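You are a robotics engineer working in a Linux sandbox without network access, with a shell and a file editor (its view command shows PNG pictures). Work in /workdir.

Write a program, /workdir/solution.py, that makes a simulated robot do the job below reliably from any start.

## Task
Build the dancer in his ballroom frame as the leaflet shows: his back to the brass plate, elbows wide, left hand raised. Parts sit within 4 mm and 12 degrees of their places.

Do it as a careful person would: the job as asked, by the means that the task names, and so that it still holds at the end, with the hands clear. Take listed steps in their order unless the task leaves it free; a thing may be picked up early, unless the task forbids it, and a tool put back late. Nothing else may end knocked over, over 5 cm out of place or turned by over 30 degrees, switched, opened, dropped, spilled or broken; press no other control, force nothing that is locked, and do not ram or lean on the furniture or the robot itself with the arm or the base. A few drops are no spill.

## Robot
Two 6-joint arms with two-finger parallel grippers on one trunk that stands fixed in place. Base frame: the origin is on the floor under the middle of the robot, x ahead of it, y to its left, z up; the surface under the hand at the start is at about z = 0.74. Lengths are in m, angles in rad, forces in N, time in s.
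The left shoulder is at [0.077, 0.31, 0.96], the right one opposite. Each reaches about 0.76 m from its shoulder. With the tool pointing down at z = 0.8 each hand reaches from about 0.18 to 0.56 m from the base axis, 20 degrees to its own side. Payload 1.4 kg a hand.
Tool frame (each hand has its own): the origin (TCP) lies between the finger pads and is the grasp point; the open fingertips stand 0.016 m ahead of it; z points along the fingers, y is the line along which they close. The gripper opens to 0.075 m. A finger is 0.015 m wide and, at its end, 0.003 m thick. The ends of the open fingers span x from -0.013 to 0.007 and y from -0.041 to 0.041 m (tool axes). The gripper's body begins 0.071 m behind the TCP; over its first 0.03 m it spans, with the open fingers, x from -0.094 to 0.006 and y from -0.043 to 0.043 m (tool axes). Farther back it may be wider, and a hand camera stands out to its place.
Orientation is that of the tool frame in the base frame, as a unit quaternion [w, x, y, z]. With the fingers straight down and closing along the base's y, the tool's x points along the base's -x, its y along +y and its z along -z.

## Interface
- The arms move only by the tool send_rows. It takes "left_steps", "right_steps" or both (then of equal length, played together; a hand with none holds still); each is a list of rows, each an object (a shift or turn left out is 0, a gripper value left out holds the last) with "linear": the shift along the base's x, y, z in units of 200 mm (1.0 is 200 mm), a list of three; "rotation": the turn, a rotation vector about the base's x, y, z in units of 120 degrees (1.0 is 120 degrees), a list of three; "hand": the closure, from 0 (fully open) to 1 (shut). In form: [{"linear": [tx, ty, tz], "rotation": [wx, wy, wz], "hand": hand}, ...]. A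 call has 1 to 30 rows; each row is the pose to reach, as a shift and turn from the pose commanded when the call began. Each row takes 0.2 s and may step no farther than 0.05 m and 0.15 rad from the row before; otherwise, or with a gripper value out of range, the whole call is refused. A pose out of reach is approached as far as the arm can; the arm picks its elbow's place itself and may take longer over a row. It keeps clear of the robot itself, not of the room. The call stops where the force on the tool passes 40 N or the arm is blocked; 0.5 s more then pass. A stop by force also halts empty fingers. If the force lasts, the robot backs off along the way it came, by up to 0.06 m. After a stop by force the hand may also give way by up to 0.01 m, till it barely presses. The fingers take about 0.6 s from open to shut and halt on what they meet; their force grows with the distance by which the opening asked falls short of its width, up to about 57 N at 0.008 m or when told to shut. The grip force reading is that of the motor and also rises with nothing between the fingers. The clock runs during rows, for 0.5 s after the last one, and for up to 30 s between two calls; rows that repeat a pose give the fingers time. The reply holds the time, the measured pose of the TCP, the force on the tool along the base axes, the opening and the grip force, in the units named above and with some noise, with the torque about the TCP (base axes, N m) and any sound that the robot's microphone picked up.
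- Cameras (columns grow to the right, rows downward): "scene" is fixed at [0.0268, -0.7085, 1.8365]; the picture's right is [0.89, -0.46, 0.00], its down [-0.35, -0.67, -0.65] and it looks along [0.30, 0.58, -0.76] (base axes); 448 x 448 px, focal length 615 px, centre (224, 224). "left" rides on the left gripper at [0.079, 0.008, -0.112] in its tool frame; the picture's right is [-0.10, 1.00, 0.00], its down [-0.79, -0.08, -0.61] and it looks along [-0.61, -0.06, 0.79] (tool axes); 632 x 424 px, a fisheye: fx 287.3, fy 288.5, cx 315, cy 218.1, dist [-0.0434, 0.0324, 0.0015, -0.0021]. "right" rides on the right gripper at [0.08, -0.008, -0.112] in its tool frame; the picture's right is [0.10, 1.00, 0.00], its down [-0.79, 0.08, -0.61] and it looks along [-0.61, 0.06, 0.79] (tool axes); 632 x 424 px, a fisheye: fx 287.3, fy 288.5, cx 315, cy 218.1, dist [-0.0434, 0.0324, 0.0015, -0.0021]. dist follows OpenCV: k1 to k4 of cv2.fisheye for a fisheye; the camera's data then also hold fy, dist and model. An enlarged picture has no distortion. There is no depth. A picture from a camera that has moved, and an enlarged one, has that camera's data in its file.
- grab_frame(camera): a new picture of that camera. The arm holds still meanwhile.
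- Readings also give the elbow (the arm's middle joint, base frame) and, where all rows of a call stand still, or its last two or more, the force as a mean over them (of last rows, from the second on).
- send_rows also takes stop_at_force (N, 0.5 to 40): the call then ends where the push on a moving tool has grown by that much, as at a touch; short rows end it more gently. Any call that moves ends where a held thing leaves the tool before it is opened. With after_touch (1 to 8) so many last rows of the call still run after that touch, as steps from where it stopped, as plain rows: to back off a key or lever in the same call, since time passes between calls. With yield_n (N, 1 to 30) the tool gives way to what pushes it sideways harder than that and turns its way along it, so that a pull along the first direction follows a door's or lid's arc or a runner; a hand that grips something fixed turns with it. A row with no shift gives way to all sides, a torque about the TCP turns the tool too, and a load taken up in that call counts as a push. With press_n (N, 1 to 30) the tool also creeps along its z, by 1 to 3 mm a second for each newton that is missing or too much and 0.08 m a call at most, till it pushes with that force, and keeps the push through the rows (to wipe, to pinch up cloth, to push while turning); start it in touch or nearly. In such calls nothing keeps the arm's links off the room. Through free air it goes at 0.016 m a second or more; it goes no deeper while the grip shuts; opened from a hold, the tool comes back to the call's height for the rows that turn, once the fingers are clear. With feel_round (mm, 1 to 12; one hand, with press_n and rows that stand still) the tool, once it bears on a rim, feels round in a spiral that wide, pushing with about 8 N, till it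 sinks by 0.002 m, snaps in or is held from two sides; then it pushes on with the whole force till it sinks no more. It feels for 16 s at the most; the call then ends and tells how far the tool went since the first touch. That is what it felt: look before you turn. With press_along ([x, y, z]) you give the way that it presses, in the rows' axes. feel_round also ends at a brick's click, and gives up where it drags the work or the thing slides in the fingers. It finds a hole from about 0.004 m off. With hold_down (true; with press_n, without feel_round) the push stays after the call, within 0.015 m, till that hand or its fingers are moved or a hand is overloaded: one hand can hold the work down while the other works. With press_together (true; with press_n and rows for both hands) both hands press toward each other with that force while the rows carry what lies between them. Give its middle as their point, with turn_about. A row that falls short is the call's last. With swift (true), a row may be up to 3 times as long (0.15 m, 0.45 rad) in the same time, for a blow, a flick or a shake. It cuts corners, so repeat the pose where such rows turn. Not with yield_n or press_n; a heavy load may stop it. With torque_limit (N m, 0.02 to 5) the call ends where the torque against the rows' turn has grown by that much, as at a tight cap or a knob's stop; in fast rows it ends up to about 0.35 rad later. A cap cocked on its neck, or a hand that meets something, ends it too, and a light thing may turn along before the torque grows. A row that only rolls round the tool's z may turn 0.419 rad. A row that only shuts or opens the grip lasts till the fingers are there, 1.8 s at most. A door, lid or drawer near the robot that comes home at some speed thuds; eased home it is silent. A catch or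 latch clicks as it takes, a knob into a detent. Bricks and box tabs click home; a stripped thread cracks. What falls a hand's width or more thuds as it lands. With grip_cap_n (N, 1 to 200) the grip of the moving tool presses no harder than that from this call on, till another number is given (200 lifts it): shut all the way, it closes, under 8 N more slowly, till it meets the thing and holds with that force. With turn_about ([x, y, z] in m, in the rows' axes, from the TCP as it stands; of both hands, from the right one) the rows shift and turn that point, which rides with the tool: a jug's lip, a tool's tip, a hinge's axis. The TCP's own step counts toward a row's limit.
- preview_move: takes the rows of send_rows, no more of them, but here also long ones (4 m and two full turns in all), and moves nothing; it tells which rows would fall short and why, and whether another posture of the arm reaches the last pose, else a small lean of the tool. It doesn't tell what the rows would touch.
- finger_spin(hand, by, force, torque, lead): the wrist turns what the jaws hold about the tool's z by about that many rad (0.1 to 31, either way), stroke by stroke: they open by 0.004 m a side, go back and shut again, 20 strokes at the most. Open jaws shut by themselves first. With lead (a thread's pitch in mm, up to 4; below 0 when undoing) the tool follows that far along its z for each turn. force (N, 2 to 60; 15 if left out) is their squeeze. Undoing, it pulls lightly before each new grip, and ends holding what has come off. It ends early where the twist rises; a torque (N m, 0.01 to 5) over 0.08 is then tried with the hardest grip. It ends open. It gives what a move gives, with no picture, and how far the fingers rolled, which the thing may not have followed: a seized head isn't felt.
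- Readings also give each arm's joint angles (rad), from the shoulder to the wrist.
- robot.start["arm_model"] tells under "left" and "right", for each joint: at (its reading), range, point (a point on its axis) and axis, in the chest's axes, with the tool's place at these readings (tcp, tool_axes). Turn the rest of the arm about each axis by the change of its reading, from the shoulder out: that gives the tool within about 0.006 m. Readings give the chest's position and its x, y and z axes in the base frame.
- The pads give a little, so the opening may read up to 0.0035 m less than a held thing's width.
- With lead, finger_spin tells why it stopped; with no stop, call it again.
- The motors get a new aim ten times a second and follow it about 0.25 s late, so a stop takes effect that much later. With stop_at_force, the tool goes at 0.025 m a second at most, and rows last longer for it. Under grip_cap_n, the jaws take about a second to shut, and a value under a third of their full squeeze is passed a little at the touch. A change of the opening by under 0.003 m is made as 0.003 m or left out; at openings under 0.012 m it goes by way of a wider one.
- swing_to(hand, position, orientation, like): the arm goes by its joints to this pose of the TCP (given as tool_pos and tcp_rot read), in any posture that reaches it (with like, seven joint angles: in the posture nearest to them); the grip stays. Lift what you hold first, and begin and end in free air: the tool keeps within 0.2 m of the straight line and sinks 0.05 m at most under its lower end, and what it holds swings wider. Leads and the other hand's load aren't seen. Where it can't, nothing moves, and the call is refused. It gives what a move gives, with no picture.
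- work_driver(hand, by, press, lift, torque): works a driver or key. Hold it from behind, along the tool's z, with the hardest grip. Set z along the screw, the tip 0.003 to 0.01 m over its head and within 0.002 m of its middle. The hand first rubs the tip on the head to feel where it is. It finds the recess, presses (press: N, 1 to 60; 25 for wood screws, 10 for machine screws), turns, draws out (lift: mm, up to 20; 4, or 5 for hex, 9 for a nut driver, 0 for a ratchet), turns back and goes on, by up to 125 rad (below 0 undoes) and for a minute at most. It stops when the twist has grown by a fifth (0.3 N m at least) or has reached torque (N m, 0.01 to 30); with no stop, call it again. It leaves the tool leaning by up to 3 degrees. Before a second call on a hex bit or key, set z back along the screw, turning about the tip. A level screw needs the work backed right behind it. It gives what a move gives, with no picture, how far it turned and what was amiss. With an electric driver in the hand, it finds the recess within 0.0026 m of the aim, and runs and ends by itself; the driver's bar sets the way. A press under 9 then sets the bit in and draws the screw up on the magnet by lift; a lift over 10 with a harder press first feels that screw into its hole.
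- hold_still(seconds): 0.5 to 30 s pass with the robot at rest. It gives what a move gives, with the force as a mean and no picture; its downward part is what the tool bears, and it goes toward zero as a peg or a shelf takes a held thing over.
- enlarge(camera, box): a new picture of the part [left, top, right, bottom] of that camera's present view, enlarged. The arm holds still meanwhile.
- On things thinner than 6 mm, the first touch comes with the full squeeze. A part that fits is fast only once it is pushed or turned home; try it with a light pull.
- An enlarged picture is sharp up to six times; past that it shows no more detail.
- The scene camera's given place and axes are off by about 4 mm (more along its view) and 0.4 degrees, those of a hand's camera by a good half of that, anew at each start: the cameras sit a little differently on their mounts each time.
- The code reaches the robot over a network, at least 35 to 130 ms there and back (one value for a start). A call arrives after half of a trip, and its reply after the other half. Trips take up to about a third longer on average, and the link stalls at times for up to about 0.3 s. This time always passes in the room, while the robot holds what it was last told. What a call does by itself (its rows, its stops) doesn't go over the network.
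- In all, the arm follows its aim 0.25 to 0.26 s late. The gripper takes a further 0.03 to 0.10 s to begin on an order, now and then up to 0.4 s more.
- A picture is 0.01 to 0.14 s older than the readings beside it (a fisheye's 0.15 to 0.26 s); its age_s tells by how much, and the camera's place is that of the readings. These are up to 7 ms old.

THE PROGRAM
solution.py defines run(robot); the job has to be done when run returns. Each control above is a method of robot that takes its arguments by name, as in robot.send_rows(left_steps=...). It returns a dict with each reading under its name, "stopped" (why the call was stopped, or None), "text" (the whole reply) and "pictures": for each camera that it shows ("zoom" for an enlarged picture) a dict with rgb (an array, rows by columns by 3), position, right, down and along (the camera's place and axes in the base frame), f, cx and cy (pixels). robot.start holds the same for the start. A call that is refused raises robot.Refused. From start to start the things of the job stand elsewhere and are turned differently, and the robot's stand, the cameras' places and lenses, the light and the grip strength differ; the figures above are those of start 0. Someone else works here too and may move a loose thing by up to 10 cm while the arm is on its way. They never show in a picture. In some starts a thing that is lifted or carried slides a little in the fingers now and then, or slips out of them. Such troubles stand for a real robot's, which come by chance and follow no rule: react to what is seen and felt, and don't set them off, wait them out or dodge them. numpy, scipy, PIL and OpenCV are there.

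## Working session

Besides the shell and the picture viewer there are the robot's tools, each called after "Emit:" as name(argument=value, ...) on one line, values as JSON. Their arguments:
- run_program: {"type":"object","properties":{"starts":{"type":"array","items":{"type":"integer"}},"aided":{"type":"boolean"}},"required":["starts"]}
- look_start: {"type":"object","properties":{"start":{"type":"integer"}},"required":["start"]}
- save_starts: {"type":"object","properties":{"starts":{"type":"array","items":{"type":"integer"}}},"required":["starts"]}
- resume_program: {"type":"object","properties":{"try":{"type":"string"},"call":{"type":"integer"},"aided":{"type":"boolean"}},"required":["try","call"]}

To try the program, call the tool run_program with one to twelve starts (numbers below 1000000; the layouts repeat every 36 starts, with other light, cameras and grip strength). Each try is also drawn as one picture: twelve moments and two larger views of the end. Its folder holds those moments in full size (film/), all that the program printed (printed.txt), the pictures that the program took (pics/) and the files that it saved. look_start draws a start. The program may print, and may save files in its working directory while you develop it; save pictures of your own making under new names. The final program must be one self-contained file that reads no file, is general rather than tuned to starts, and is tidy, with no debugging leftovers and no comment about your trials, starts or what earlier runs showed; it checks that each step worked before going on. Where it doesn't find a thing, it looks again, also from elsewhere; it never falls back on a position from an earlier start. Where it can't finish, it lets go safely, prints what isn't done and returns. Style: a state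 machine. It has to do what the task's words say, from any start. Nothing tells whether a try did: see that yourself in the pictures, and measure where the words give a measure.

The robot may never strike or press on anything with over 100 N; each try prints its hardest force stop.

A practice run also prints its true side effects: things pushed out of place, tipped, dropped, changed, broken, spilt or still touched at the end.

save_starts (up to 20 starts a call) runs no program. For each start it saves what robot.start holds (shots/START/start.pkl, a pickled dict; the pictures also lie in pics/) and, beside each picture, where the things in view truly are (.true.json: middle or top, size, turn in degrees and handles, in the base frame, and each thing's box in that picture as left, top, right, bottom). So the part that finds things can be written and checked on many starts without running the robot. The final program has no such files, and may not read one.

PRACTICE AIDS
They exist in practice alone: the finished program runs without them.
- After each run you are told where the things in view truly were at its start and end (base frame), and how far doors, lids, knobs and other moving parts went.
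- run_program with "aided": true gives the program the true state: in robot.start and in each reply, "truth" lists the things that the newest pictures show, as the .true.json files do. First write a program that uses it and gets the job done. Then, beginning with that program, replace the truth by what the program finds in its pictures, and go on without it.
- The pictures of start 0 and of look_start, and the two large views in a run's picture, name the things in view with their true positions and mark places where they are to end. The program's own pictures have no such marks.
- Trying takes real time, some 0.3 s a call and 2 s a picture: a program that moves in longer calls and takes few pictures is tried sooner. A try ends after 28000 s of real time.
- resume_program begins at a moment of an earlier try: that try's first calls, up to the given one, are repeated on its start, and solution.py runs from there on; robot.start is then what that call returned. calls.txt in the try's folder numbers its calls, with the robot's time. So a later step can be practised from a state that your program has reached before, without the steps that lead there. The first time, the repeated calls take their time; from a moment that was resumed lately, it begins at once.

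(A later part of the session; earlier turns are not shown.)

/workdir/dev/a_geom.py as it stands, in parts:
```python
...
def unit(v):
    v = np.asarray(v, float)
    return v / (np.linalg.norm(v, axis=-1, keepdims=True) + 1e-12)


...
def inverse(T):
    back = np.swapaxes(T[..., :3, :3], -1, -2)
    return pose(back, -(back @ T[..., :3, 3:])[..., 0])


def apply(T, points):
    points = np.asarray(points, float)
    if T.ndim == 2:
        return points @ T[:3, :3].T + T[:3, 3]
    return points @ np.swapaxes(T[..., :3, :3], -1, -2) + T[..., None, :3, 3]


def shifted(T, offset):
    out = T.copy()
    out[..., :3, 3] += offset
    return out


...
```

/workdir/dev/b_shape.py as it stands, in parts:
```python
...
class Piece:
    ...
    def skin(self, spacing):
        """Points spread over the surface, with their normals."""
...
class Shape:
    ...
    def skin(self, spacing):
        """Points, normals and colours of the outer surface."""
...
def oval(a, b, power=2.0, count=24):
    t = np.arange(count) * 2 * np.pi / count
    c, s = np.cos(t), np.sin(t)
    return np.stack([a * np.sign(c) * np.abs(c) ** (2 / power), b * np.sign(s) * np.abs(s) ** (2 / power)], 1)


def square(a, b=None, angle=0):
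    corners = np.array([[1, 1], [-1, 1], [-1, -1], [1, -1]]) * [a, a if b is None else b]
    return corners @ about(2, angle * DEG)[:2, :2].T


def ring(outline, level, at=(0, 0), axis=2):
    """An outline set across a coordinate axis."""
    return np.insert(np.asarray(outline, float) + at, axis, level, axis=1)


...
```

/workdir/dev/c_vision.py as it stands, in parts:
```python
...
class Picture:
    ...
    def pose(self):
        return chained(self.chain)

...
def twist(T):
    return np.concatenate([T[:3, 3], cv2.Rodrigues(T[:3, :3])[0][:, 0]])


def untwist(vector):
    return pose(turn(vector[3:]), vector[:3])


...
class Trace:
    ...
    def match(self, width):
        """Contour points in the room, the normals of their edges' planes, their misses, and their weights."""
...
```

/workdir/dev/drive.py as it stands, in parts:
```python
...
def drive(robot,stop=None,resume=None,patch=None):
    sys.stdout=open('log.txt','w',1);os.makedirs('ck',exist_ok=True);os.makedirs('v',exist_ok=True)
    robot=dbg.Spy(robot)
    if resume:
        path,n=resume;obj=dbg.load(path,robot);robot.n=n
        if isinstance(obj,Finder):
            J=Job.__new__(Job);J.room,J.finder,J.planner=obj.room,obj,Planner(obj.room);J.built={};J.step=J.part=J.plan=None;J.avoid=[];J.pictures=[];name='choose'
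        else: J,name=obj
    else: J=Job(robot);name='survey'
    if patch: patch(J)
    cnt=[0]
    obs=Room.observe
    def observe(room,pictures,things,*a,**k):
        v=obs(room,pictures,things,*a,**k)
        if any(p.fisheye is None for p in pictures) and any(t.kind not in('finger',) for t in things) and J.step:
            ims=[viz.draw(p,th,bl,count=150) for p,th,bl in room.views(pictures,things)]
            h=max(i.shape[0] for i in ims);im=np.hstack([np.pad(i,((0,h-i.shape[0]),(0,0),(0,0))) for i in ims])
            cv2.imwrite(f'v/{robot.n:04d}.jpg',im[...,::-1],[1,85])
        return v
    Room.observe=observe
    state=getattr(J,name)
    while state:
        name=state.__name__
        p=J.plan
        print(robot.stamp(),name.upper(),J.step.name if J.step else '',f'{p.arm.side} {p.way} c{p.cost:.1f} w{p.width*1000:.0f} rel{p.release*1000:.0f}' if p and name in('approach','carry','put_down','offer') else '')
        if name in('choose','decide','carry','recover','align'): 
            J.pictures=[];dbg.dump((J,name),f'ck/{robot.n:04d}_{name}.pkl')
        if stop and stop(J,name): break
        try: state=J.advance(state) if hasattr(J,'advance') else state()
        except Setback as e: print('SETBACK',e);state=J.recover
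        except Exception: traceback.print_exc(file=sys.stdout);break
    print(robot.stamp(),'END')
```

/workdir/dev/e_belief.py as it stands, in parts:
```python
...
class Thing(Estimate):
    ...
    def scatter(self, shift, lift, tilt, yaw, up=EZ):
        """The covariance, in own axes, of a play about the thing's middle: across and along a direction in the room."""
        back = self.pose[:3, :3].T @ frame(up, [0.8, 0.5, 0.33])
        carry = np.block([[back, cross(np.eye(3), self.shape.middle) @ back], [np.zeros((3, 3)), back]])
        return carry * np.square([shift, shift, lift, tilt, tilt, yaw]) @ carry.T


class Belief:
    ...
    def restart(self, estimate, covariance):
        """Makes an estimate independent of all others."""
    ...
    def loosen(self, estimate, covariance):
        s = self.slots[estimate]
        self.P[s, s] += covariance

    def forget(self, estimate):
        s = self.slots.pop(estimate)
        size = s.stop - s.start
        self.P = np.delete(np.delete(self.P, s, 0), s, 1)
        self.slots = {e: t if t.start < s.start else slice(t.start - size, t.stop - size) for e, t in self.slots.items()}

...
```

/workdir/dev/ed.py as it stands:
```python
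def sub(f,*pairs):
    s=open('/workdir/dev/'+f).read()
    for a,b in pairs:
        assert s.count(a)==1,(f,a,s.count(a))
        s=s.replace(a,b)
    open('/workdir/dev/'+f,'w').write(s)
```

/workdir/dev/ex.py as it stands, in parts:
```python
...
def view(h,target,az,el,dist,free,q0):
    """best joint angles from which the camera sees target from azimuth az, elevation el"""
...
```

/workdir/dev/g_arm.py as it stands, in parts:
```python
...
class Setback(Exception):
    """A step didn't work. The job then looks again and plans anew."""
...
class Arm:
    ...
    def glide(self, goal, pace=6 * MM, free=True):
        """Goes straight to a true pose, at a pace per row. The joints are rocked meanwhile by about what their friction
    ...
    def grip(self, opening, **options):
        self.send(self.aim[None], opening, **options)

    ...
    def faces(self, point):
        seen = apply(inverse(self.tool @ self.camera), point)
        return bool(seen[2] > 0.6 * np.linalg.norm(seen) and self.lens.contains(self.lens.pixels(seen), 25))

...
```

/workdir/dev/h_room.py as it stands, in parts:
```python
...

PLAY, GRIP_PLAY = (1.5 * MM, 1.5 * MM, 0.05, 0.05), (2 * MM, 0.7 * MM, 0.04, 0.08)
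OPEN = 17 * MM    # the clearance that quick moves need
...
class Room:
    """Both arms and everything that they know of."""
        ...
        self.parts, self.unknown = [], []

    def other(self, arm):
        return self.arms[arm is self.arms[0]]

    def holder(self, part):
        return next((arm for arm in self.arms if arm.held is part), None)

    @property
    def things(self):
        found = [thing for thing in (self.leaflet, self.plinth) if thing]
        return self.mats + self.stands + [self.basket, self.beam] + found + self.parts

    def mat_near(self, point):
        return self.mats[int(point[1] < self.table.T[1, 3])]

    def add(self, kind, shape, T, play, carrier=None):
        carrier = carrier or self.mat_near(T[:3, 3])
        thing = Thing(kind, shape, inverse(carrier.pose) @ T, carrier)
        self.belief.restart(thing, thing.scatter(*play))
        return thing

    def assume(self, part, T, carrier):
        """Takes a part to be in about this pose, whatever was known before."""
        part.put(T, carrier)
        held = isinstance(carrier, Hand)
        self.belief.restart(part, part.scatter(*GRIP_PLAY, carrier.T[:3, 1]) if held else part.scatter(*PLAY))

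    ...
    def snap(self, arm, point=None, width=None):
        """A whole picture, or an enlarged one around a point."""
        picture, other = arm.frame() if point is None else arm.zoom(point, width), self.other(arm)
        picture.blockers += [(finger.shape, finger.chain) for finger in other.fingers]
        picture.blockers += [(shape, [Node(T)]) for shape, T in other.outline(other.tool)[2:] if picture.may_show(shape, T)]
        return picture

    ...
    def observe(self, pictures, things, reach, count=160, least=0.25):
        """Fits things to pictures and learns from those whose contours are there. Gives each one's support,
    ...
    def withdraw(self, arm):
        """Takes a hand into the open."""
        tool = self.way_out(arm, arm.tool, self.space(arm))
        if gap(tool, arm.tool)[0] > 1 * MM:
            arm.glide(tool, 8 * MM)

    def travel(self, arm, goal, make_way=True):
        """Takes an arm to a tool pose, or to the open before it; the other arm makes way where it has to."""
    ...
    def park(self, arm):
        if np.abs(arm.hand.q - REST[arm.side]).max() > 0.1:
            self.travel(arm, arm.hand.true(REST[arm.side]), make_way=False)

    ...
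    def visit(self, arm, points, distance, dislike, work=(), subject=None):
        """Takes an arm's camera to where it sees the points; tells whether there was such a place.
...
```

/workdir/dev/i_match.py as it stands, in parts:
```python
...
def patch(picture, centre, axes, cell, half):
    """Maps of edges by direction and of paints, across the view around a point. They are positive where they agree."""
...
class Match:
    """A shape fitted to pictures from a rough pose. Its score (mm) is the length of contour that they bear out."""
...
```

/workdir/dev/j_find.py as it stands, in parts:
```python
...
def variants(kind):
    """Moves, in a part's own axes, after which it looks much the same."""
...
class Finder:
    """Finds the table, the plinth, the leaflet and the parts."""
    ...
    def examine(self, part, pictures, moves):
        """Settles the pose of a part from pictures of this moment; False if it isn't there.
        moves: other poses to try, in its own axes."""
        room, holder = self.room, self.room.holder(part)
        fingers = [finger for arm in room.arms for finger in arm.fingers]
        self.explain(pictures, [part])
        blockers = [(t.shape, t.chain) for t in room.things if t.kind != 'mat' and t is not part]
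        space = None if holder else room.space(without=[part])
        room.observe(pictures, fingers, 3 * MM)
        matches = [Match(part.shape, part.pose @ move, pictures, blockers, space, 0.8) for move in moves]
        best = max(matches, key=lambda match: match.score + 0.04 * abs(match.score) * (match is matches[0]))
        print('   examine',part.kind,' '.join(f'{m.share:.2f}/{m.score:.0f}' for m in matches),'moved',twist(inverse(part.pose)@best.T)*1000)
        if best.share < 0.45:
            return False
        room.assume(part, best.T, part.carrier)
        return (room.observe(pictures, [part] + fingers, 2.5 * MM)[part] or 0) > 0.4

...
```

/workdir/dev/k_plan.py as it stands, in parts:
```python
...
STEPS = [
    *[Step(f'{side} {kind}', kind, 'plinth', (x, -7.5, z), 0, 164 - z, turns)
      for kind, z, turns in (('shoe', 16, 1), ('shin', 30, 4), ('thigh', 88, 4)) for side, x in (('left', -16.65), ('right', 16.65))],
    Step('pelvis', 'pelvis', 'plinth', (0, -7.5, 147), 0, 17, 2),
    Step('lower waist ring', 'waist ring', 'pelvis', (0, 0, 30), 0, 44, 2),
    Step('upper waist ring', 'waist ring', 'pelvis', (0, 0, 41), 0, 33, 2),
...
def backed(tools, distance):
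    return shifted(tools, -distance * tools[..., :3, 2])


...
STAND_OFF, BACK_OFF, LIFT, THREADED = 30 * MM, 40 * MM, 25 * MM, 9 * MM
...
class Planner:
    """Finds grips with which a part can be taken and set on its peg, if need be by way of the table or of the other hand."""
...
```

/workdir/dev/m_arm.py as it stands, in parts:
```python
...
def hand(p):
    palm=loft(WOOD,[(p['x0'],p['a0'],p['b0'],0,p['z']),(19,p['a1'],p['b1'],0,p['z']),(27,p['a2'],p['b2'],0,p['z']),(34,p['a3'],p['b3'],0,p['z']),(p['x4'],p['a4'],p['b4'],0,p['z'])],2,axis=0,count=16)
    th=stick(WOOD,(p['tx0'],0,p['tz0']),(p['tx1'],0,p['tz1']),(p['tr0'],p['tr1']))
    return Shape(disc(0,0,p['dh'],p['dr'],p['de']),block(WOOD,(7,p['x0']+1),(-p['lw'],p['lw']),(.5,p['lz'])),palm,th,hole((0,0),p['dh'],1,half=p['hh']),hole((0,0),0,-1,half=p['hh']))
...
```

```bash
cd /workdir/dev; cat > l_job.py <<'EOF'
from k_plan import *


# ---------------------------------------------------------------- the job

MOST_SETBACKS, MOST_GRIPS = 12, 10    # for one step
TAPS = np.concatenate([[(0, 0, 0)], ring(oval(1.6, 1.6, count=6), 0)[[0, 3, 1, 4, 2, 5]]]) * MM


class Job:
    """A state machine. Each state does one thing, checks it, and gives the next state."""

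    def __init__(self, robot):
        self.room = Room(robot)
        self.finder, self.planner = Finder(self.room), Planner(self.room)
        self.built, self.step, self.part, self.plan = {}, None, None, None
        self.avoid, self.setbacks, self.grips = [], 0, 0

    def run(self):
        state = self.survey
        while state:
            state = self.advance(state)

    def advance(self, state):
        try:
            return state()
        except Setback as setback:
            print(f'{self.step.name if self.step else "survey"}: {setback}')
            self.setbacks += 1
            return self.recover if self.setbacks <= MOST_SETBACKS else self.finish

    # ------------------------------------------------------------ helpers

    @property
    def arm(self):
        return self.plan.arm

    @property
    def bearer(self):
        return self.built.get(self.step.bearer, self.room.plinth)

    def tool_at(self, height, aside=0):
        """The tool's pose in which the held part is that high above its seat."""
        return self.bearer.pose @ shifted(self.plan.goal, height * EZ + aside) @ inverse(self.part.T)

    def off_seat(self):
        """How the part is shifted and turned from its seat."""
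        return twist(inverse(self.bearer.pose @ self.plan.goal) @ self.part.pose)

    def take_stock(self, arm):
        before = self.room.plinth.pose
        self.finder.take_stock(arm, [])
        shift, angle = gap(before, self.room.plinth.pose)
        if shift > 10 * MM or angle > 6 * DEG:
            raise Setback('the plinth has moved')

    def go(self, tool):
        """Takes the working hand to a pose; it looks around before it leaves the open."""
        self.room.travel(self.arm, tool)
        self.take_stock(self.arm)
        if gap(self.arm.tool, tool)[0] > 7 * MM:
            self.arm.glide(tool)

    def watch(self, points, work):
        """Sets the other arm's camera to see the points from across the working arm's view."""
        room = self.room
        own = unit((work[0] @ self.arm.camera)[:3, 3] - points.mean(0))
        watcher = room.other(self.arm)
        if room.visit(watcher, points, 0.26, lambda ways: 4 * (ways @ own) ** 2 + 2 * np.abs(ways[:, 2] - 0.4), work, self.part):
            self.take_stock(watcher)
        else:
            room.park(watcher)

    def look(self, point, width):
        """Enlarged pictures of a place from each hand that faces it."""
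        return [self.room.snap(arm, point, width) for arm in self.room.arms if arm.faces(point)]

    def look_at_part(self):
        return self.look(self.part.middle, 2.2 * self.part.shape.radius + 30 * MM)

    def look_at_peg(self, reach):
        """Learns how the held part stands to the figure."""
        room, part = self.room, self.part
        tip = apply(self.bearer.pose @ self.plan.goal, self.step.length * EZ)
        points = np.concatenate([apply(part.pose, part.shape.hull), [tip - 0.03 * EZ]])
        middle = (points.min(0) + points.max(0)) / 2
        pictures = self.look(middle, 2 * np.linalg.norm(points - middle, axis=1).max() + 25 * MM)
        near = [thing for thing in self.built.values() if thing is self.bearer or np.linalg.norm(thing.middle - tip) < 0.08]
        room.belief.loosen(part, part.scatter(0.2 * reach, 0.05 * reach, 2 * reach, 6 * reach, self.arm.tool[:3, 1]))
        verdict = room.observe(pictures, [part, room.plinth] + near + self.arm.fingers, reach)
        print('   peg',len(pictures),' '.join(f'{t.kind[:6]}:{v:.2f}' for t,v in verdict.items() if v is not None),'off',self.off_seat()*1000,'hold',twist(inverse(self.plan.hold)@inverse(part.T))*1000) #DBG
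        if min(verdict[part] or 0, verdict[self.bearer] or 0) < 0.35:
            raise Setback('the part or its peg is not where it should be')

    def let_go(self, arm, wider):
        arm.held = None
        arm.grip(arm.opening + 1.5 * MM + wider)
        arm.glide(backed(arm.tool, BACK_OFF), 8 * MM)

    # ------------------------------------------------------------ states

    def survey(self):
        self.finder.survey()
        return self.choose

    def choose(self):
        """Takes up the leaflet's next step, with the part that is easiest to bring."""
        step = next((step for step in STEPS if step.name not in self.built), None)
        if step is not self.step:
            self.step, self.avoid, self.setbacks, self.grips = step, [], 0, 0
        self.part = self.plan = None
        if step is None:
            return self.finish
        loose = [part for part in self.room.loose if part.kind == step.kind]
        if not loose:
            return self.seek
        plans = list(filter(None, [self.planner.plan(part, step, self.bearer, self.avoid) for part in loose]))
        if not plans:
            raise Setback('no hand can take the part')
        self.plan = min(plans, key=lambda plan: plan.cost)
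        self.part = self.plan.part
        return self.approach

    def decide(self):
        """Plans the part's next move from where it is now."""
        plan = self.planner.plan(self.part, self.step, self.bearer, self.avoid)
        if plan is None:
            raise Setback('no way is known to bring the part to its peg')
        self.plan = plan
        if self.arm.held is not self.part:
            return self.approach if self.grips < MOST_GRIPS else self.finish
        return {'seat': self.carry, 'table': self.put_down, 'air': self.offer}[plan.way]

    def approach(self):
        """Brings the open hand before the part, and looks at it closely."""
        room, arm, part = self.room, self.arm, self.part
        tool = part.pose @ self.plan.hold
        room.withdraw(arm)
        arm.grip(self.plan.opening)
        self.go(backed(tool, BACK_OFF))
        if not room.holder(part):
            self.watch(apply(part.pose, part.shape.skin(part.shape.radius / 2)[0]), [tool, backed(tool, BACK_OFF), shifted(tool, LIFT * EZ)])
        if not self.finder.examine(part, self.look_at_part(), variants(part.kind)):
            self.part = None if room.holder(part) else room.remove(part)
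            raise Setback('the part is not where it was')
        shift, angle = gap(tool, part.pose @ self.plan.hold)
        return self.take if shift < 6 * MM and angle < 10 * DEG else self.decide

    def take(self):
        """Closes the fingers on the part, and frees it from the table or from the other hand."""
        room, arm, part, plan = self.room, self.arm, self.part, self.plan
        giver = room.holder(part)
        self.grips += 1
        arm.glide(backed(part.pose @ plan.hold, 14 * MM))
        room.observe(self.look_at_part(), [part] + arm.fingers, 3 * MM)
        arm.glide(part.pose @ plan.hold, 4 * MM, free=False)
        print('   take miss',twist(inverse(part.pose@plan.hold)@arm.tool)*1000,'sag',arm.sag*1000) #DBG
        arm.grip(0)
        print('   width %.1f %.1f'%(plan.width*1000,arm.opening*1000)) #DBG
        if not max(plan.width - 6 * MM, 0.7 * MM) < arm.opening < plan.width + 3 * MM:
            self.avoid.append((arm, plan.hold))
            self.let_go(arm, max(plan.opening - arm.opening, 6 * MM))
            raise Setback('the fingers missed the part')
        if giver:
            self.let_go(giver, 8 * MM)
        arm.held = part
        room.assume(part, arm.tool @ inverse(plan.hold), arm.hand)
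        if not giver:
            arm.glide(shifted(arm.tool, LIFT * EZ), 5 * MM)
        return self.gauge

    def gauge(self):
        """Measures how the part sits in the fingers."""
        if not self.finder.examine(self.part, self.look_at_part(), variants(self.part.kind)):
            raise Setback('the part is not to be seen in the fingers')
        return self.decide

    def put_down(self):
        """Sets the part on a free place of the table."""
        room, arm, part = self.room, self.arm, self.part
        self.go(shifted(self.plan.goal, LIFT * EZ) @ inverse(part.T))
        room.belief.loosen(part, part.scatter(*GRIP_PLAY, arm.tool[:3, 1]))
        room.observe(self.look_at_part(), [part] + arm.fingers, 4 * MM)
        arm.glide(shifted(self.plan.goal, 4 * MM * EZ) @ inverse(part.T))
        arm.glide(shifted(self.plan.goal, -1.5 * MM * EZ) @ inverse(part.T), 2 * MM, free=False)
        print('   down',twist(inverse(self.plan.goal)@part.pose)*1000) #DBG
        room.assume(part, self.plan.goal, room.mat_near(part.middle))
        self.let_go(arm, 11 * MM)
        return self.decide

    def offer(self):
        """Holds the part out for the other hand."""
        self.room.park(self.room.other(self.arm))
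        self.go(self.plan.goal @ inverse(self.part.T))
        self.arm.glide(self.plan.goal @ inverse(self.part.T))
        return self.decide

    def carry(self):
        """Brings the part above its peg."""
        step, plan = self.step, self.plan
        self.go(self.tool_at(step.length + STAND_OFF))
        work = [self.tool_at(step.length + h) for h in (3 * MM, STAND_OFF)] + [backed(self.tool_at(plan.release), d) for d in (0, BACK_OFF)]
        self.watch(apply(self.bearer.pose @ plan.goal, np.concatenate([ring(square(0.006), step.length + h) for h in (-0.006, 0.002, 0.008)])), work)
        self.look_at_peg(6 * MM)
        return self.align

    def align(self):
        """Brings the hole just above the peg's tip, till a look no longer tells anything new."""
        for height in (9 * MM, 3 * MM, 3 * MM, 3 * MM):
            self.arm.glide(self.tool_at(self.step.length + height), 5 * MM)
            before = self.off_seat()
            print('   glided',before*1000) #DBG
            self.look_at_peg(3 * MM)
            news = self.off_seat() - before
            if height < 5 * MM and np.linalg.norm(news[:3]) < 0.7 * MM and np.linalg.norm(news[3:]) < 2 * DEG:
                break
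        return self.thread

    def thread(self):
        """Lowers the hole over the peg's tip. Where the part lands on the tip, it tries a little to each side."""
        arm, length = self.arm, self.step.length
        for aside in TAPS:
            if np.linalg.norm(self.off_seat()[:3] - aside - (length + 3 * MM) * EZ) > 1.3 * MM:
                arm.glide(self.tool_at(length + 3 * MM, aside), 3 * MM)
            arm.glide(self.tool_at(length - 6 * MM, aside), 1.3 * MM, free=False)
            print('   tap',aside*1000,(self.off_seat()-np.r_[0,0,length,0,0,0])*1000) #DBG
            if self.off_seat()[2] < length - 3.3 * MM:
                return self.lower
        self.avoid.append((arm, self.plan.hold))
        raise Setback('the hole does not find the peg')

    def lower(self):
        """Guides the part down its peg, and lets go."""
        room, arm, part = self.room, self.arm, self.part
        self.look_at_peg(4 * MM)
        if np.linalg.norm(self.off_seat()[:2]) > 3.5 * MM:
            raise Setback('the part went beside its peg')
        goal, stalls = self.plan.release, 0
        while stalls < 2 and (height := self.off_seat()[2]) > goal:
            arm.glide(self.tool_at(max(height - (25 - 15 * stalls) * MM, goal - 2.5 * MM)), 4 * MM, free=False)
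            stalls += self.off_seat()[2] > height - 3 * MM
            print('   lowered',self.off_seat()*1000) #DBG
        self.plan.release = self.off_seat()[2]
        room.assume(part, self.bearer.pose @ self.plan.goal, room.plinth)
        self.let_go(arm, 6 * MM)
        return self.verify

    def verify(self):
        """Checks that the part sits on its seat."""
        room, part = self.room, self.part
        room.belief.loosen(room.plinth, room.plinth.scatter(1.5 * MM, 0, 0, 0.02))
        heights = np.arange(0, max(self.plan.release, 0) + 4 * MM, 4 * MM)
        pictures = self.look(part.middle + heights[-1] / 2 * EZ, 2.2 * part.shape.radius + heights[-1] + 45 * MM)
        figure = [room.plinth] + list(self.built.values())
        room.observe(pictures, figure, 5 * MM)
        seen = self.finder.examine(part, pictures, [pose(position=height * EZ) for height in heights])
        off = self.off_seat()
        print('   verify',seen,off*1000) #DBG
        if not seen or np.linalg.norm(off[:3]) > 3.5 * MM or np.linalg.norm(off[3:]) > 10 * DEG:
            raise Setback('the part does not sit on its seat')
        part.put(shifted(self.bearer.pose @ self.plan.goal, max(off[2] - 1 * MM, 0) * EZ), room.plinth)
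        room.belief.restart(part, part.scatter(*SEAT_PLAY))
        room.observe(pictures, figure + [part], 2 * MM)
        print('   seated',self.off_seat()*1000) #DBG
        self.built[self.step.name] = part
        return self.choose

    def recover(self):
        return None

    def seek(self):
        return None

    def finish(self):
        for arm in self.room.arms:
            self.room.park(arm)
EOF
cat > e1.py <<'EOF'
from ed import sub
sub('h_room.py',
("PLAY, GRIP_PLAY = (1.5 * MM, 1.5 * MM, 0.05, 0.05), (2 * MM, 0.7 * MM, 0.04, 0.08)",
 "# How well a pose is known: across and along the upright (for a grip, the line of the fingers), in tilt and about it.\nPLAY, GRIP_PLAY, SEAT_PLAY = (1.5 * MM, 1.5 * MM, 0.05, 0.05), (2 * MM, 0.7 * MM, 0.04, 0.08), (0.5 * MM, 1 * MM, 0.02, 0.04)"),
('''    def mat_near(self''','''    @property
    def loose(self):
        return [part for part in self.parts if part.carrier is not self.plinth]

    def remove(self, part):
        self.parts.remove(part)
        self.belief.forget(part)

    def mat_near(self'''))
sub('j_find.py',
("""        best = max(matches, key=lambda match: match.score + 0.04 * abs(match.score) * (match is matches[0]))
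        print('   examine',part.kind,' '.join(f'{m.share:.2f}/{m.score:.0f}' for m in matches),'moved',twist(inverse(part.pose)@best.T)*1000)
""","""        if max(match.share for match in matches) < 0.65 and part.carrier is not room.plinth:
            spread = part.scatter(4 * MM, 0.3 * MM, 0.05, 0.3, holder.tool[:3, 1] if holder else EZ)
            matches += [Match(part.shape, part.pose @ untwist(slide), pictures, blockers, space)
                        for slide in room.random.multivariate_normal(np.zeros(6), spread, 16)]
        best = max(matches, key=lambda match: match.score + 0.04 * abs(match.score) * (match is matches[0]))
        print('   examine',len(pictures),part.kind,' '.join(f'{m.share:.2f}/{m.score:.0f}' for m in matches[:6]),len(matches),f'best {best.share:.2f}','moved',twist(inverse(part.pose)@best.T)*1000) #DBG
"""))
sub('drive.py',("J.avoid=[];J.pictures=[];name='choose'","J.avoid=[];J.setbacks=J.grips=0;name='choose'"),
("    if patch: patch(J)\n","    for a in J.room.arms: a.sag=getattr(a,'sag',np.zeros(6))\n    if patch: patch(J)\n"),
("J.pictures=[];dbg.dump","dbg.dump"),
("name in('choose','decide','carry','recover','align')","name in('choose','decide','carry','recover','align','approach')"))
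EOF
python e1.py; cat > ../solution.py <<'EOF'
import os
os.environ['OMP_NUM_THREADS']=os.environ['OPENBLAS_NUM_THREADS']='1'
import sys;sys.path.insert(0,'/workdir/dev')
import drive
def run(robot):
    drive.drive(robot)
EOF
python -c "import l_job"; df -h /workdir | tail -1; du -sh /workdir/runs
```

```text
/dev/vda        252G  4.7G   77G   6% /
3.1G	/workdir/runs
```

Emit:
run_program(starts=[0,2,4,5,7,8])

```text
start 0: the program ran to its end; ended at 530 s after 322 calls; force stops 0; side effects: fig shin1 is still touched; picture: runs/020_start0/film.png
truly, at the start (base frame, m): figure plinth middle [0.384, 0.175, 0.822], turned -106.0 degrees; toy shoe middle [0.278, 0.451, 0.753], turned -116.0 degrees; toy shoe middle [0.339, 0.007, 0.755], turned -5.0 degrees; pelvis block middle [0.54, 0.38, 0.785], turned -90.0 degrees; chest block middle [0.54, -0.025, 0.795], turned -90.0 degrees; waist ring middle [0.368, 0.556, 0.751], turned 71.0 degrees; waist ring middle [0.277, -0.161, 0.751], turned -46.0 degrees; left scapula middle [0.44, 0.348, 0.754], turned -11.0 degrees; right scapula middle [0.457, -0.018, 0.775], turned -90.0 degrees; upper arm middle [0.388, 0.392, 0.757], turned 90.0 degrees; upper arm middle [0.388, -0.027, 0.757], turned -90.0 degrees; raised forearm middle [0.459, 0.464, 0.777], turned -169.0 degrees; level forearm middle [0.352, -0.214, 0.749], turned -6.0 degrees; raised hand middle [0.459, 0.541, 0.766], turned 88.0 degrees; level hand middle [0.422, -0.187, 0.758], turned 45.0 degrees; neck ring middle [0.377, 0.463, 0.753], turned -58.0 degrees
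truly, at the end (base frame, m): figure plinth middle [0.384, 0.175, 0.822], turned -106.0 degrees; toy shoe middle [0.394, 0.189, 0.765], turned -106.0 degrees; toy shoe middle [0.385, 0.158, 0.765], turned -106.0 degrees; pelvis block middle [0.54, 0.38, 0.785], turned -90.0 degrees; chest block middle [0.54, -0.025, 0.795], turned -90.0 degrees; waist ring middle [0.368, 0.556, 0.751], turned 71.0 degrees; waist ring middle [0.277, -0.161, 0.751], turned -46.0 degrees; left scapula middle [0.44, 0.348, 0.754], turned -11.0 degrees; right scapula middle [0.457, -0.018, 0.775], turned -90.0 degrees; upper arm middle [0.388, 0.392, 0.757], turned 90.0 degrees; upper arm middle [0.388, -0.027, 0.757], turned -90.0 degrees; raised forearm middle [0.459, 0.464, 0.777], turned -169.0 degrees; level forearm middle [0.352, -0.214, 0.749], turned -6.0 degrees; raised hand middle [0.459, 0.541, 0.766], turned 88.0 degrees; level hand middle [0.422, -0.187, 0.758], turned 45.0 degrees; neck ring middle [0.377, 0.463, 0.753], turned -58.0 degrees

start 2: the program ran to its end; ended at 509 s after 311 calls; force stops 0; side effects: fig shin0 is still touched; picture: runs/020_start2/film.png
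truly, at the start (base frame, m): figure plinth middle [0.409, 0.163, 0.822], turned -91.0 degrees; toy shoe middle [0.278, 0.34, 0.752], turned -20.0 degrees; toy shoe middle [0.322, 0.012, 0.755], turned 178.0 degrees; pelvis block middle [0.53, 0.365, 0.785], turned 162.0 degrees; chest block middle [0.558, -0.025, 0.795], turned 99.0 degrees; waist ring middle [0.32, 0.44, 0.753], turned -90.0 degrees; waist ring middle [0.269, -0.147, 0.75], turned -48.0 degrees; left scapula middle [0.423, 0.383, 0.754], turned -93.0 degrees; right scapula middle [0.504, 0.037, 0.759], turned 65.0 degrees; upper arm middle [0.428, 0.314, 0.749], turned -167.0 degrees; upper arm middle [0.388, -0.027, 0.757], turned -90.0 degrees; raised forearm middle [0.397, 0.574, 0.769], turned 14.0 degrees; level forearm middle [0.474, -0.213, 0.749], turned -107.0 degrees; raised hand middle [0.505, 0.43, 0.766], turned 167.0 degrees; level hand middle [0.373, -0.209, 0.751], turned -99.0 degrees; neck ring middle [0.344, 0.593, 0.745], turned -69.0 degrees
truly, at the end (base frame, m): figure plinth middle [0.409, 0.162, 0.822], turned -91.0 degrees; toy shoe middle [0.415, 0.179, 0.765], turned -92.0 degrees; toy shoe middle [0.414, 0.146, 0.765], turned -91.0 degrees; pelvis block middle [0.53, 0.365, 0.785], turned 162.0 degrees; chest block middle [0.558, -0.025, 0.795], turned 99.0 degrees; waist ring middle [0.32, 0.44, 0.753], turned -90.0 degrees; waist ring middle [0.269, -0.147, 0.75], turned -48.0 degrees; left scapula middle [0.423, 0.383, 0.754], turned -93.0 degrees; right scapula middle [0.504, 0.037, 0.759], turned 65.0 degrees; upper arm middle [0.428, 0.314, 0.749], turned -167.0 degrees; upper arm middle [0.388, -0.027, 0.757], turned -90.0 degrees; raised forearm middle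 [0.397, 0.574, 0.769], turned 14.0 degrees; level forearm middle [0.474, -0.213, 0.749], turned -107.0 degrees; raised hand middle [0.505, 0.43, 0.766], turned 167.0 degrees; level hand middle [0.373, -0.209, 0.751], turned -99.0 degrees; neck ring middle [0.344, 0.593, 0.745], turned -69.0 degrees

start 4: the program ran to its end; ended at 534 s after 321 calls; force stops 0; side effects: fig shin1 is still touched; picture: runs/020_start4/film.png
truly, at the start (base frame, m): figure plinth middle [0.487, 0.175, 0.822], turned -151.0 degrees; toy shoe middle [0.62, 0.455, 0.755], turned -124.0 degrees; toy shoe middle [0.351, 0.014, 0.755], turned 157.0 degrees; pelvis block middle [0.576, 0.362, 0.785], turned 105.0 degrees; chest block middle [0.59, -0.025, 0.795], turned -90.0 degrees; waist ring middle [0.405, 0.588, 0.745], turned 40.0 degrees; waist ring middle [0.347, -0.061, 0.753], turned -33.0 degrees; left scapula middle [0.506, 0.376, 0.775], turned -90.0 degrees; right scapula middle [0.53, 0.033, 0.753], turned -51.0 degrees; upper arm middle [0.427, 0.35, 0.757], turned -80.0 degrees; upper arm middle [0.416, 0.0, 0.757], turned -70.0 degrees; raised forearm middle [0.418, 0.459, 0.777], turned 9.0 degrees; level forearm middle [0.508, -0.071, 0.757], turned 12.0 degrees; raised hand middle [0.508, 0.442, 0.766], turned 17.0 degrees; level hand middle [0.314, -0.211, 0.751], turned 0.0 degrees; neck ring middle [0.46, 0.456, 0.753], turned -85.0 degrees
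truly, at the end (base frame, m): figure plinth middle [0.487, 0.175, 0.822], turned -151.0 degrees; toy shoe middle [0.504, 0.178, 0.765], turned -151.0 degrees; toy shoe middle [0.475, 0.162, 0.765], turned -150.0 degrees; pelvis block middle [0.576, 0.362, 0.785], turned 105.0 degrees; chest block middle [0.59, -0.025, 0.795], turned -90.0 degrees; waist ring middle [0.405, 0.588, 0.745], turned 40.0 degrees; waist ring middle [0.347, -0.061, 0.753], turned -33.0 degrees; left scapula middle [0.506, 0.376, 0.775], turned -90.0 degrees; right scapula middle [0.53, 0.033, 0.753], turned -51.0 degrees; upper arm middle [0.427, 0.349, 0.757], turned -80.0 degrees; upper arm middle [0.416, 0.0, 0.757], turned -70.0 degrees; raised forearm middle [0.417, 0.459, 0.777], turned 9.0 degrees; level forearm middle [0.508, -0.071, 0.757], turned 12.0 degrees; raised hand middle [0.508, 0.442, 0.766], turned 17.0 degrees; level hand middle [0.314, -0.211, 0.751], turned 0.0 degrees; neck ring middle [0.46, 0.456, 0.753], turned -85.0 degrees

start 5: the program ran to its end; ended at 292 s after 191 calls; force stops 0; side effects: fig shoe1 is still touched; picture: runs/020_start5/film.png
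truly, at the start (base frame, m): figure plinth middle [0.37, 0.184, 0.822], turned 84.0 degrees; toy shoe middle [0.312, 0.332, 0.754], turned 52.0 degrees; toy shoe middle [0.321, -0.005, 0.755], turned -90.0 degrees; pelvis block middle [0.54, 0.38, 0.785], turned -90.0 degrees; chest block middle [0.529, -0.013, 0.795], turned -112.0 degrees; waist ring middle [0.32, 0.458, 0.753], turned -118.0 degrees; waist ring middle [0.28, -0.058, 0.752], turned -111.0 degrees; left scapula middle [0.456, 0.378, 0.775], turned -90.0 degrees; right scapula middle [0.457, -0.017, 0.775], turned -90.0 degrees; upper arm middle [0.388, 0.393, 0.757], turned 90.0 degrees; upper arm middle [0.388, -0.027, 0.757], turned -90.0 degrees; raised forearm middle [0.317, 0.587, 0.769], turned 103.0 degrees; level forearm middle [0.398, -0.186, 0.757], turned -97.0 degrees; raised hand middle [0.388, 0.57, 0.758], turned -60.0 degrees; level hand middle [0.32, -0.155, 0.766], turned 0.0 degrees; neck ring middle [0.426, 0.435, 0.753], turned -10.0 degrees
truly, at the end (base frame, m): figure plinth middle [0.37, 0.184, 0.822], turned 84.0 degrees; toy shoe middle [0.312, 0.332, 0.754], turned 52.0 degrees; toy shoe middle [0.365, 0.17, 0.911], turned 84.0 degrees; pelvis block middle [0.54, 0.38, 0.785], turned -90.0 degrees; chest block middle [0.529, -0.013, 0.795], turned -112.0 degrees; waist ring middle [0.32, 0.458, 0.753], turned -118.0 degrees; waist ring middle [0.28, -0.058, 0.752], turned -111.0 degrees; left scapula middle [0.456, 0.378, 0.775], turned -90.0 degrees; right scapula middle [0.457, -0.017, 0.775], turned -90.0 degrees; upper arm middle [0.388, 0.393, 0.757], turned 90.0 degrees; upper arm middle [0.388, -0.027, 0.757], turned -90.0 degrees; raised forearm middle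 [0.317, 0.587, 0.769], turned 103.0 degrees; level forearm middle [0.398, -0.186, 0.757], turned -97.0 degrees; raised hand middle [0.388, 0.57, 0.758], turned -60.0 degrees; level hand middle [0.32, -0.155, 0.766], turned 0.0 degrees; neck ring middle [0.426, 0.435, 0.753], turned -10.0 degrees

start 7: the program ran to its end; ended at 370 s after 222 calls; force stops 0; side effects: fig shoe1 is still touched; picture: runs/020_start7/film.png
truly, at the start (base frame, m): figure plinth middle [0.464, 0.082, 0.822], turned -81.0 degrees; toy shoe middle [0.323, 0.273, 0.755], turned -90.0 degrees; toy shoe middle [0.321, -0.105, 0.755], turned -90.0 degrees; pelvis block middle [0.538, 0.271, 0.785], turned 53.0 degrees; chest block middle [0.54, -0.125, 0.795], turned -90.0 degrees; waist ring middle [0.3, 0.423, 0.753], turned 26.0 degrees; waist ring middle [0.29, -0.315, 0.745], turned -178.0 degrees; left scapula middle [0.459, 0.282, 0.775], turned -90.0 degrees; right scapula middle [0.457, -0.118, 0.775], turned -90.0 degrees; upper arm middle [0.389, 0.213, 0.749], turned 164.0 degrees; upper arm middle [0.393, -0.068, 0.755], turned 51.0 degrees; raised forearm middle [0.428, 0.417, 0.777], turned 28.0 degrees; level forearm middle [0.522, -0.229, 0.757], turned -68.0 degrees; raised hand middle [0.517, 0.48, 0.758], turned 44.0 degrees; level hand middle [0.429, -0.24, 0.759], turned 94.0 degrees; neck ring middle [0.388, 0.455, 0.75], turned 104.0 degrees
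truly, at the end (base frame, m): figure plinth middle [0.464, 0.082, 0.822], turned -81.0 degrees; toy shoe middle [0.467, 0.1, 0.765], turned -81.0 degrees; toy shoe middle [0.368, -0.153, 0.86], turned -87.0 degrees; pelvis block middle [0.538, 0.271, 0.785], turned 53.0 degrees; chest block middle [0.54, -0.125, 0.795], turned -90.0 degrees; waist ring middle [0.3, 0.423, 0.753], turned 26.0 degrees; waist ring middle [0.29, -0.315, 0.745], turned -178.0 degrees; left scapula middle [0.459, 0.282, 0.775], turned -90.0 degrees; right scapula middle [0.457, -0.118, 0.775], turned -90.0 degrees; upper arm middle [0.389, 0.213, 0.749], turned 164.0 degrees; upper arm middle [0.393, -0.068, 0.755], turned 51.0 degrees; raised forearm middle [0.428, 0.417, 0.777], turned 28.0 degrees; level forearm middle [0.522, -0.229, 0.757], turned -68.0 degrees; raised hand middle [0.517, 0.48, 0.758], turned 44.0 degrees; level hand middle [0.429, -0.24, 0.759], turned 94.0 degrees; neck ring middle [0.388, 0.455, 0.75], turned 104.0 degrees

start 8: the program ran to its end; ended at 239 s after 172 calls; force stops 0; side effects: none; picture: runs/020_start8/film.png
truly, at the start (base frame, m): figure plinth middle [0.37, 0.218, 0.822], turned -5.0 degrees; toy shoe middle [0.279, 0.389, 0.754], turned 113.0 degrees; toy shoe middle [0.346, -0.008, 0.755], turned -168.0 degrees; pelvis block middle [0.544, 0.352, 0.785], turned -105.0 degrees; chest block middle [0.54, -0.025, 0.795], turned -90.0 degrees; waist ring middle [0.318, 0.592, 0.745], turned 43.0 degrees; waist ring middle [0.597, -0.21, 0.745], turned 51.0 degrees; left scapula middle [0.457, 0.378, 0.775], turned -90.0 degrees; right scapula middle [0.459, 0.024, 0.754], turned -97.0 degrees; upper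 arm middle [0.377, 0.322, 0.749], turned -4.0 degrees; upper arm middle [0.395, 0.005, 0.757], turned -73.0 degrees; raised forearm middle [0.479, 0.438, 0.777], turned -119.0 degrees; level forearm middle [0.402, -0.216, 0.749], turned -39.0 degrees; raised hand middle [0.409, 0.579, 0.758], turned -129.0 degrees; level hand middle [0.312, -0.117, 0.759], turned 97.0 degrees; neck ring middle [0.453, 0.522, 0.753], turned 18.0 degrees
truly, at the end (base frame, m): figure plinth middle [0.37, 0.218, 0.822], turned -5.0 degrees; toy shoe middle [0.354, 0.225, 0.765], turned -5.0 degrees; toy shoe middle [0.346, -0.008, 0.755], turned -168.0 degrees; pelvis block middle [0.544, 0.352, 0.785], turned -105.0 degrees; chest block middle [0.54, -0.025, 0.795], turned -90.0 degrees; waist ring middle [0.318, 0.592, 0.745], turned 43.0 degrees; waist ring middle [0.597, -0.21, 0.745], turned 51.0 degrees; left scapula middle [0.457, 0.378, 0.775], turned -90.0 degrees; right scapula middle [0.459, 0.024, 0.754], turned -97.0 degrees; upper arm middle [0.377, 0.322, 0.749], turned -4.0 degrees; upper arm middle [0.395, 0.005, 0.757], turned -73.0 degrees; raised forearm middle [0.479, 0.438, 0.777], turned -119.0 degrees; level forearm middle [0.402, -0.216, 0.749], turned -39.0 degrees; raised hand middle [0.409, 0.579, 0.758], turned -129.0 degrees; level hand middle [0.312, -0.117, 0.759], turned 97.0 degrees; neck ring middle [0.453, 0.522, 0.753], turned 18.0 degrees
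```

```bash
cd /workdir/runs; for s in 0 2 4 5 7 8; do echo "== $s"; tail -n 9 020_start$s/log.txt | cut -c1-200; cat 020_start$s/printed.txt | tail -2; done
```

```text
== 0
   tap [1.6 0.  0. ] [ 0.5  0.1 -2.5  4.4  1.9 -1.2]
   tap [-1.6  0.   0. ] [-2.7 -0.1 -0.3  3.7  8.   1.4]
   tap [0.8 1.4 0. ] [-1.3  0.6 -0.3  4.6  8.9  1.7]
   tap [-0.8 -1.4  0. ] [-2.2 -1.3  0.1  2.7  7.4  1.1]
   tap [-0.8  1.4  0. ] [-2.   0.4  1.3 -1.5  7.5  5.1]
   tap [ 0.8 -1.4  0. ] [ 0.  -0.2 -0.4  1.1  5.5 -2. ]
right shin: the hole does not find the peg
[322 t=530 real=1009 cpu=114 mem=347] RECOVER right shin 
[322 t=530 real=1009 cpu=114 mem=347] END
== 2
   tap [1.6 0.  0. ] [ 1.1 -0.6 -1.3  1.8 -5.   3.7]
   tap [-1.6  0.   0. ] [-0.2  1.2 -0.1 11.  -7.8  1.1]
   tap [0.8 1.4 0. ] [ 0.5  3.5 -0.2 11.5 -4.   4.8]
   tap [-0.8 -1.4  0. ] [-0.7 -1.2 -1.7  5.  -2.1  0.2]
   tap [-0.8  1.4  0. ] [-1.3  2.7 -0.3 11.3 -2.8  3.7]
   tap [ 0.8 -1.4  0. ] [ 0.3  1.  -0.2 11.3 -1.6  0.7]
left shin: the hole does not find the peg
[311 t=509 real=965 cpu=124 mem=372] RECOVER left shin 
[311 t=509 real=965 cpu=124 mem=372] END
== 4
   tap [1.6 0.  0. ] [-1.7  0.5 -1.1  5.7 -1.2  0.7]
   tap [-1.6  0.   0. ] [ 2.5  0.5  0.7  3.4 -9.7 -3.3]
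   tap [0.8 1.4 0. ] [  1.7   0.2   0.8   5.3 -15.5   4.6]
   tap [-0.8 -1.4  0. ] [  3.    2.    1.1   8.2 -16.8  -1.2]
   tap [-0.8  1.4  0. ] [  2.5  -0.5   0.5   4.4 -11.7   0.7]
   tap [ 0.8 -1.4  0. ] [-1.2  1.6  0.2  4.4 -2.   5.9]
right shin: the hole does not find the peg
[321 t=534 real=1093 cpu=170 mem=408] RECOVER right shin 
[321 t=534 real=1093 cpu=170 mem=408] END
== 5
   tap [1.6 0.  0. ] [ 1.2 -1.   1.2 -9.3  1.3 -1.6]
   tap [-1.6  0.   0. ] [  0.3  -1.1   1.4 -10.3  -6.1  -0.3]
   tap [0.8 1.4 0. ] [ -0.2   0.3  -0.1 -10.5   5.4  -1.7]
   tap [-0.8 -1.4  0. ] [ -1.2  -2.7   1.5 -11.4   1.2  -1.8]
   tap [-0.8  1.4  0. ] [ -1.3   0.   -2.7 -10.3   2.6   1.3]
   tap [ 0.8 -1.4  0. ] [  1.1  -2.4   1.5 -10.    0.1   1.3]
left shoe: the hole does not find the peg
[191 t=292 real=632 cpu=100 mem=360] RECOVER left shoe 
[191 t=292 real=632 cpu=100 mem=360] END
== 7
[209 t=341 real=716 cpu=106 mem=345] DECIDE right shoe 
[209 t=341 real=721 cpu=111 mem=345] APPROACH right shoe left air c11.5 w14 rel0
   examine 2 shoe 0.79/73 0.63/46 0.54/37 0.63/49 4 best 0.79 moved [ -2.   -1.1  -0.5 -92.3 144.3 -41.6]
[215 t=356 real=746 cpu=112 mem=345] TAKE right shoe 
   take miss [  1.9  13.1  -6.6 -44.3  22.5  -6.3] sag [-0.7  2.4 -6.7 -0.8  0.5 -2.5]
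   width 14.0 0.0
right shoe: the fingers missed the part
[222 t=370 real=765 cpu=112 mem=345] RECOVER right shoe 
[222 t=370 real=765 cpu=112 mem=345] END
== 8
[167 t=231 real=552 cpu=76 mem=363] VERIFY left shoe 
   examine 2 shoe 0.81/47 0.80/44 0.80/43 0.77/41 4 best 0.81 moved [ -0.3  -0.3   2.8  12.1  37.3 -10.9]
   verify True [ -0.3  -0.5   3.   10.4  36.7 -10.7]
   seated [ 0.  -0.1  2.1  4.7  6.  -5. ]
[169 t=231 real=556 cpu=77 mem=363] CHOOSE left shoe 
[169 t=231 real=556 cpu=77 mem=363] APPROACH right shoe left seat c3.5 w21 rel24
right shoe: no free way for the right arm
[172 t=239 real=568 cpu=82 mem=363] RECOVER right shoe 
[172 t=239 real=568 cpu=82 mem=363] END
```

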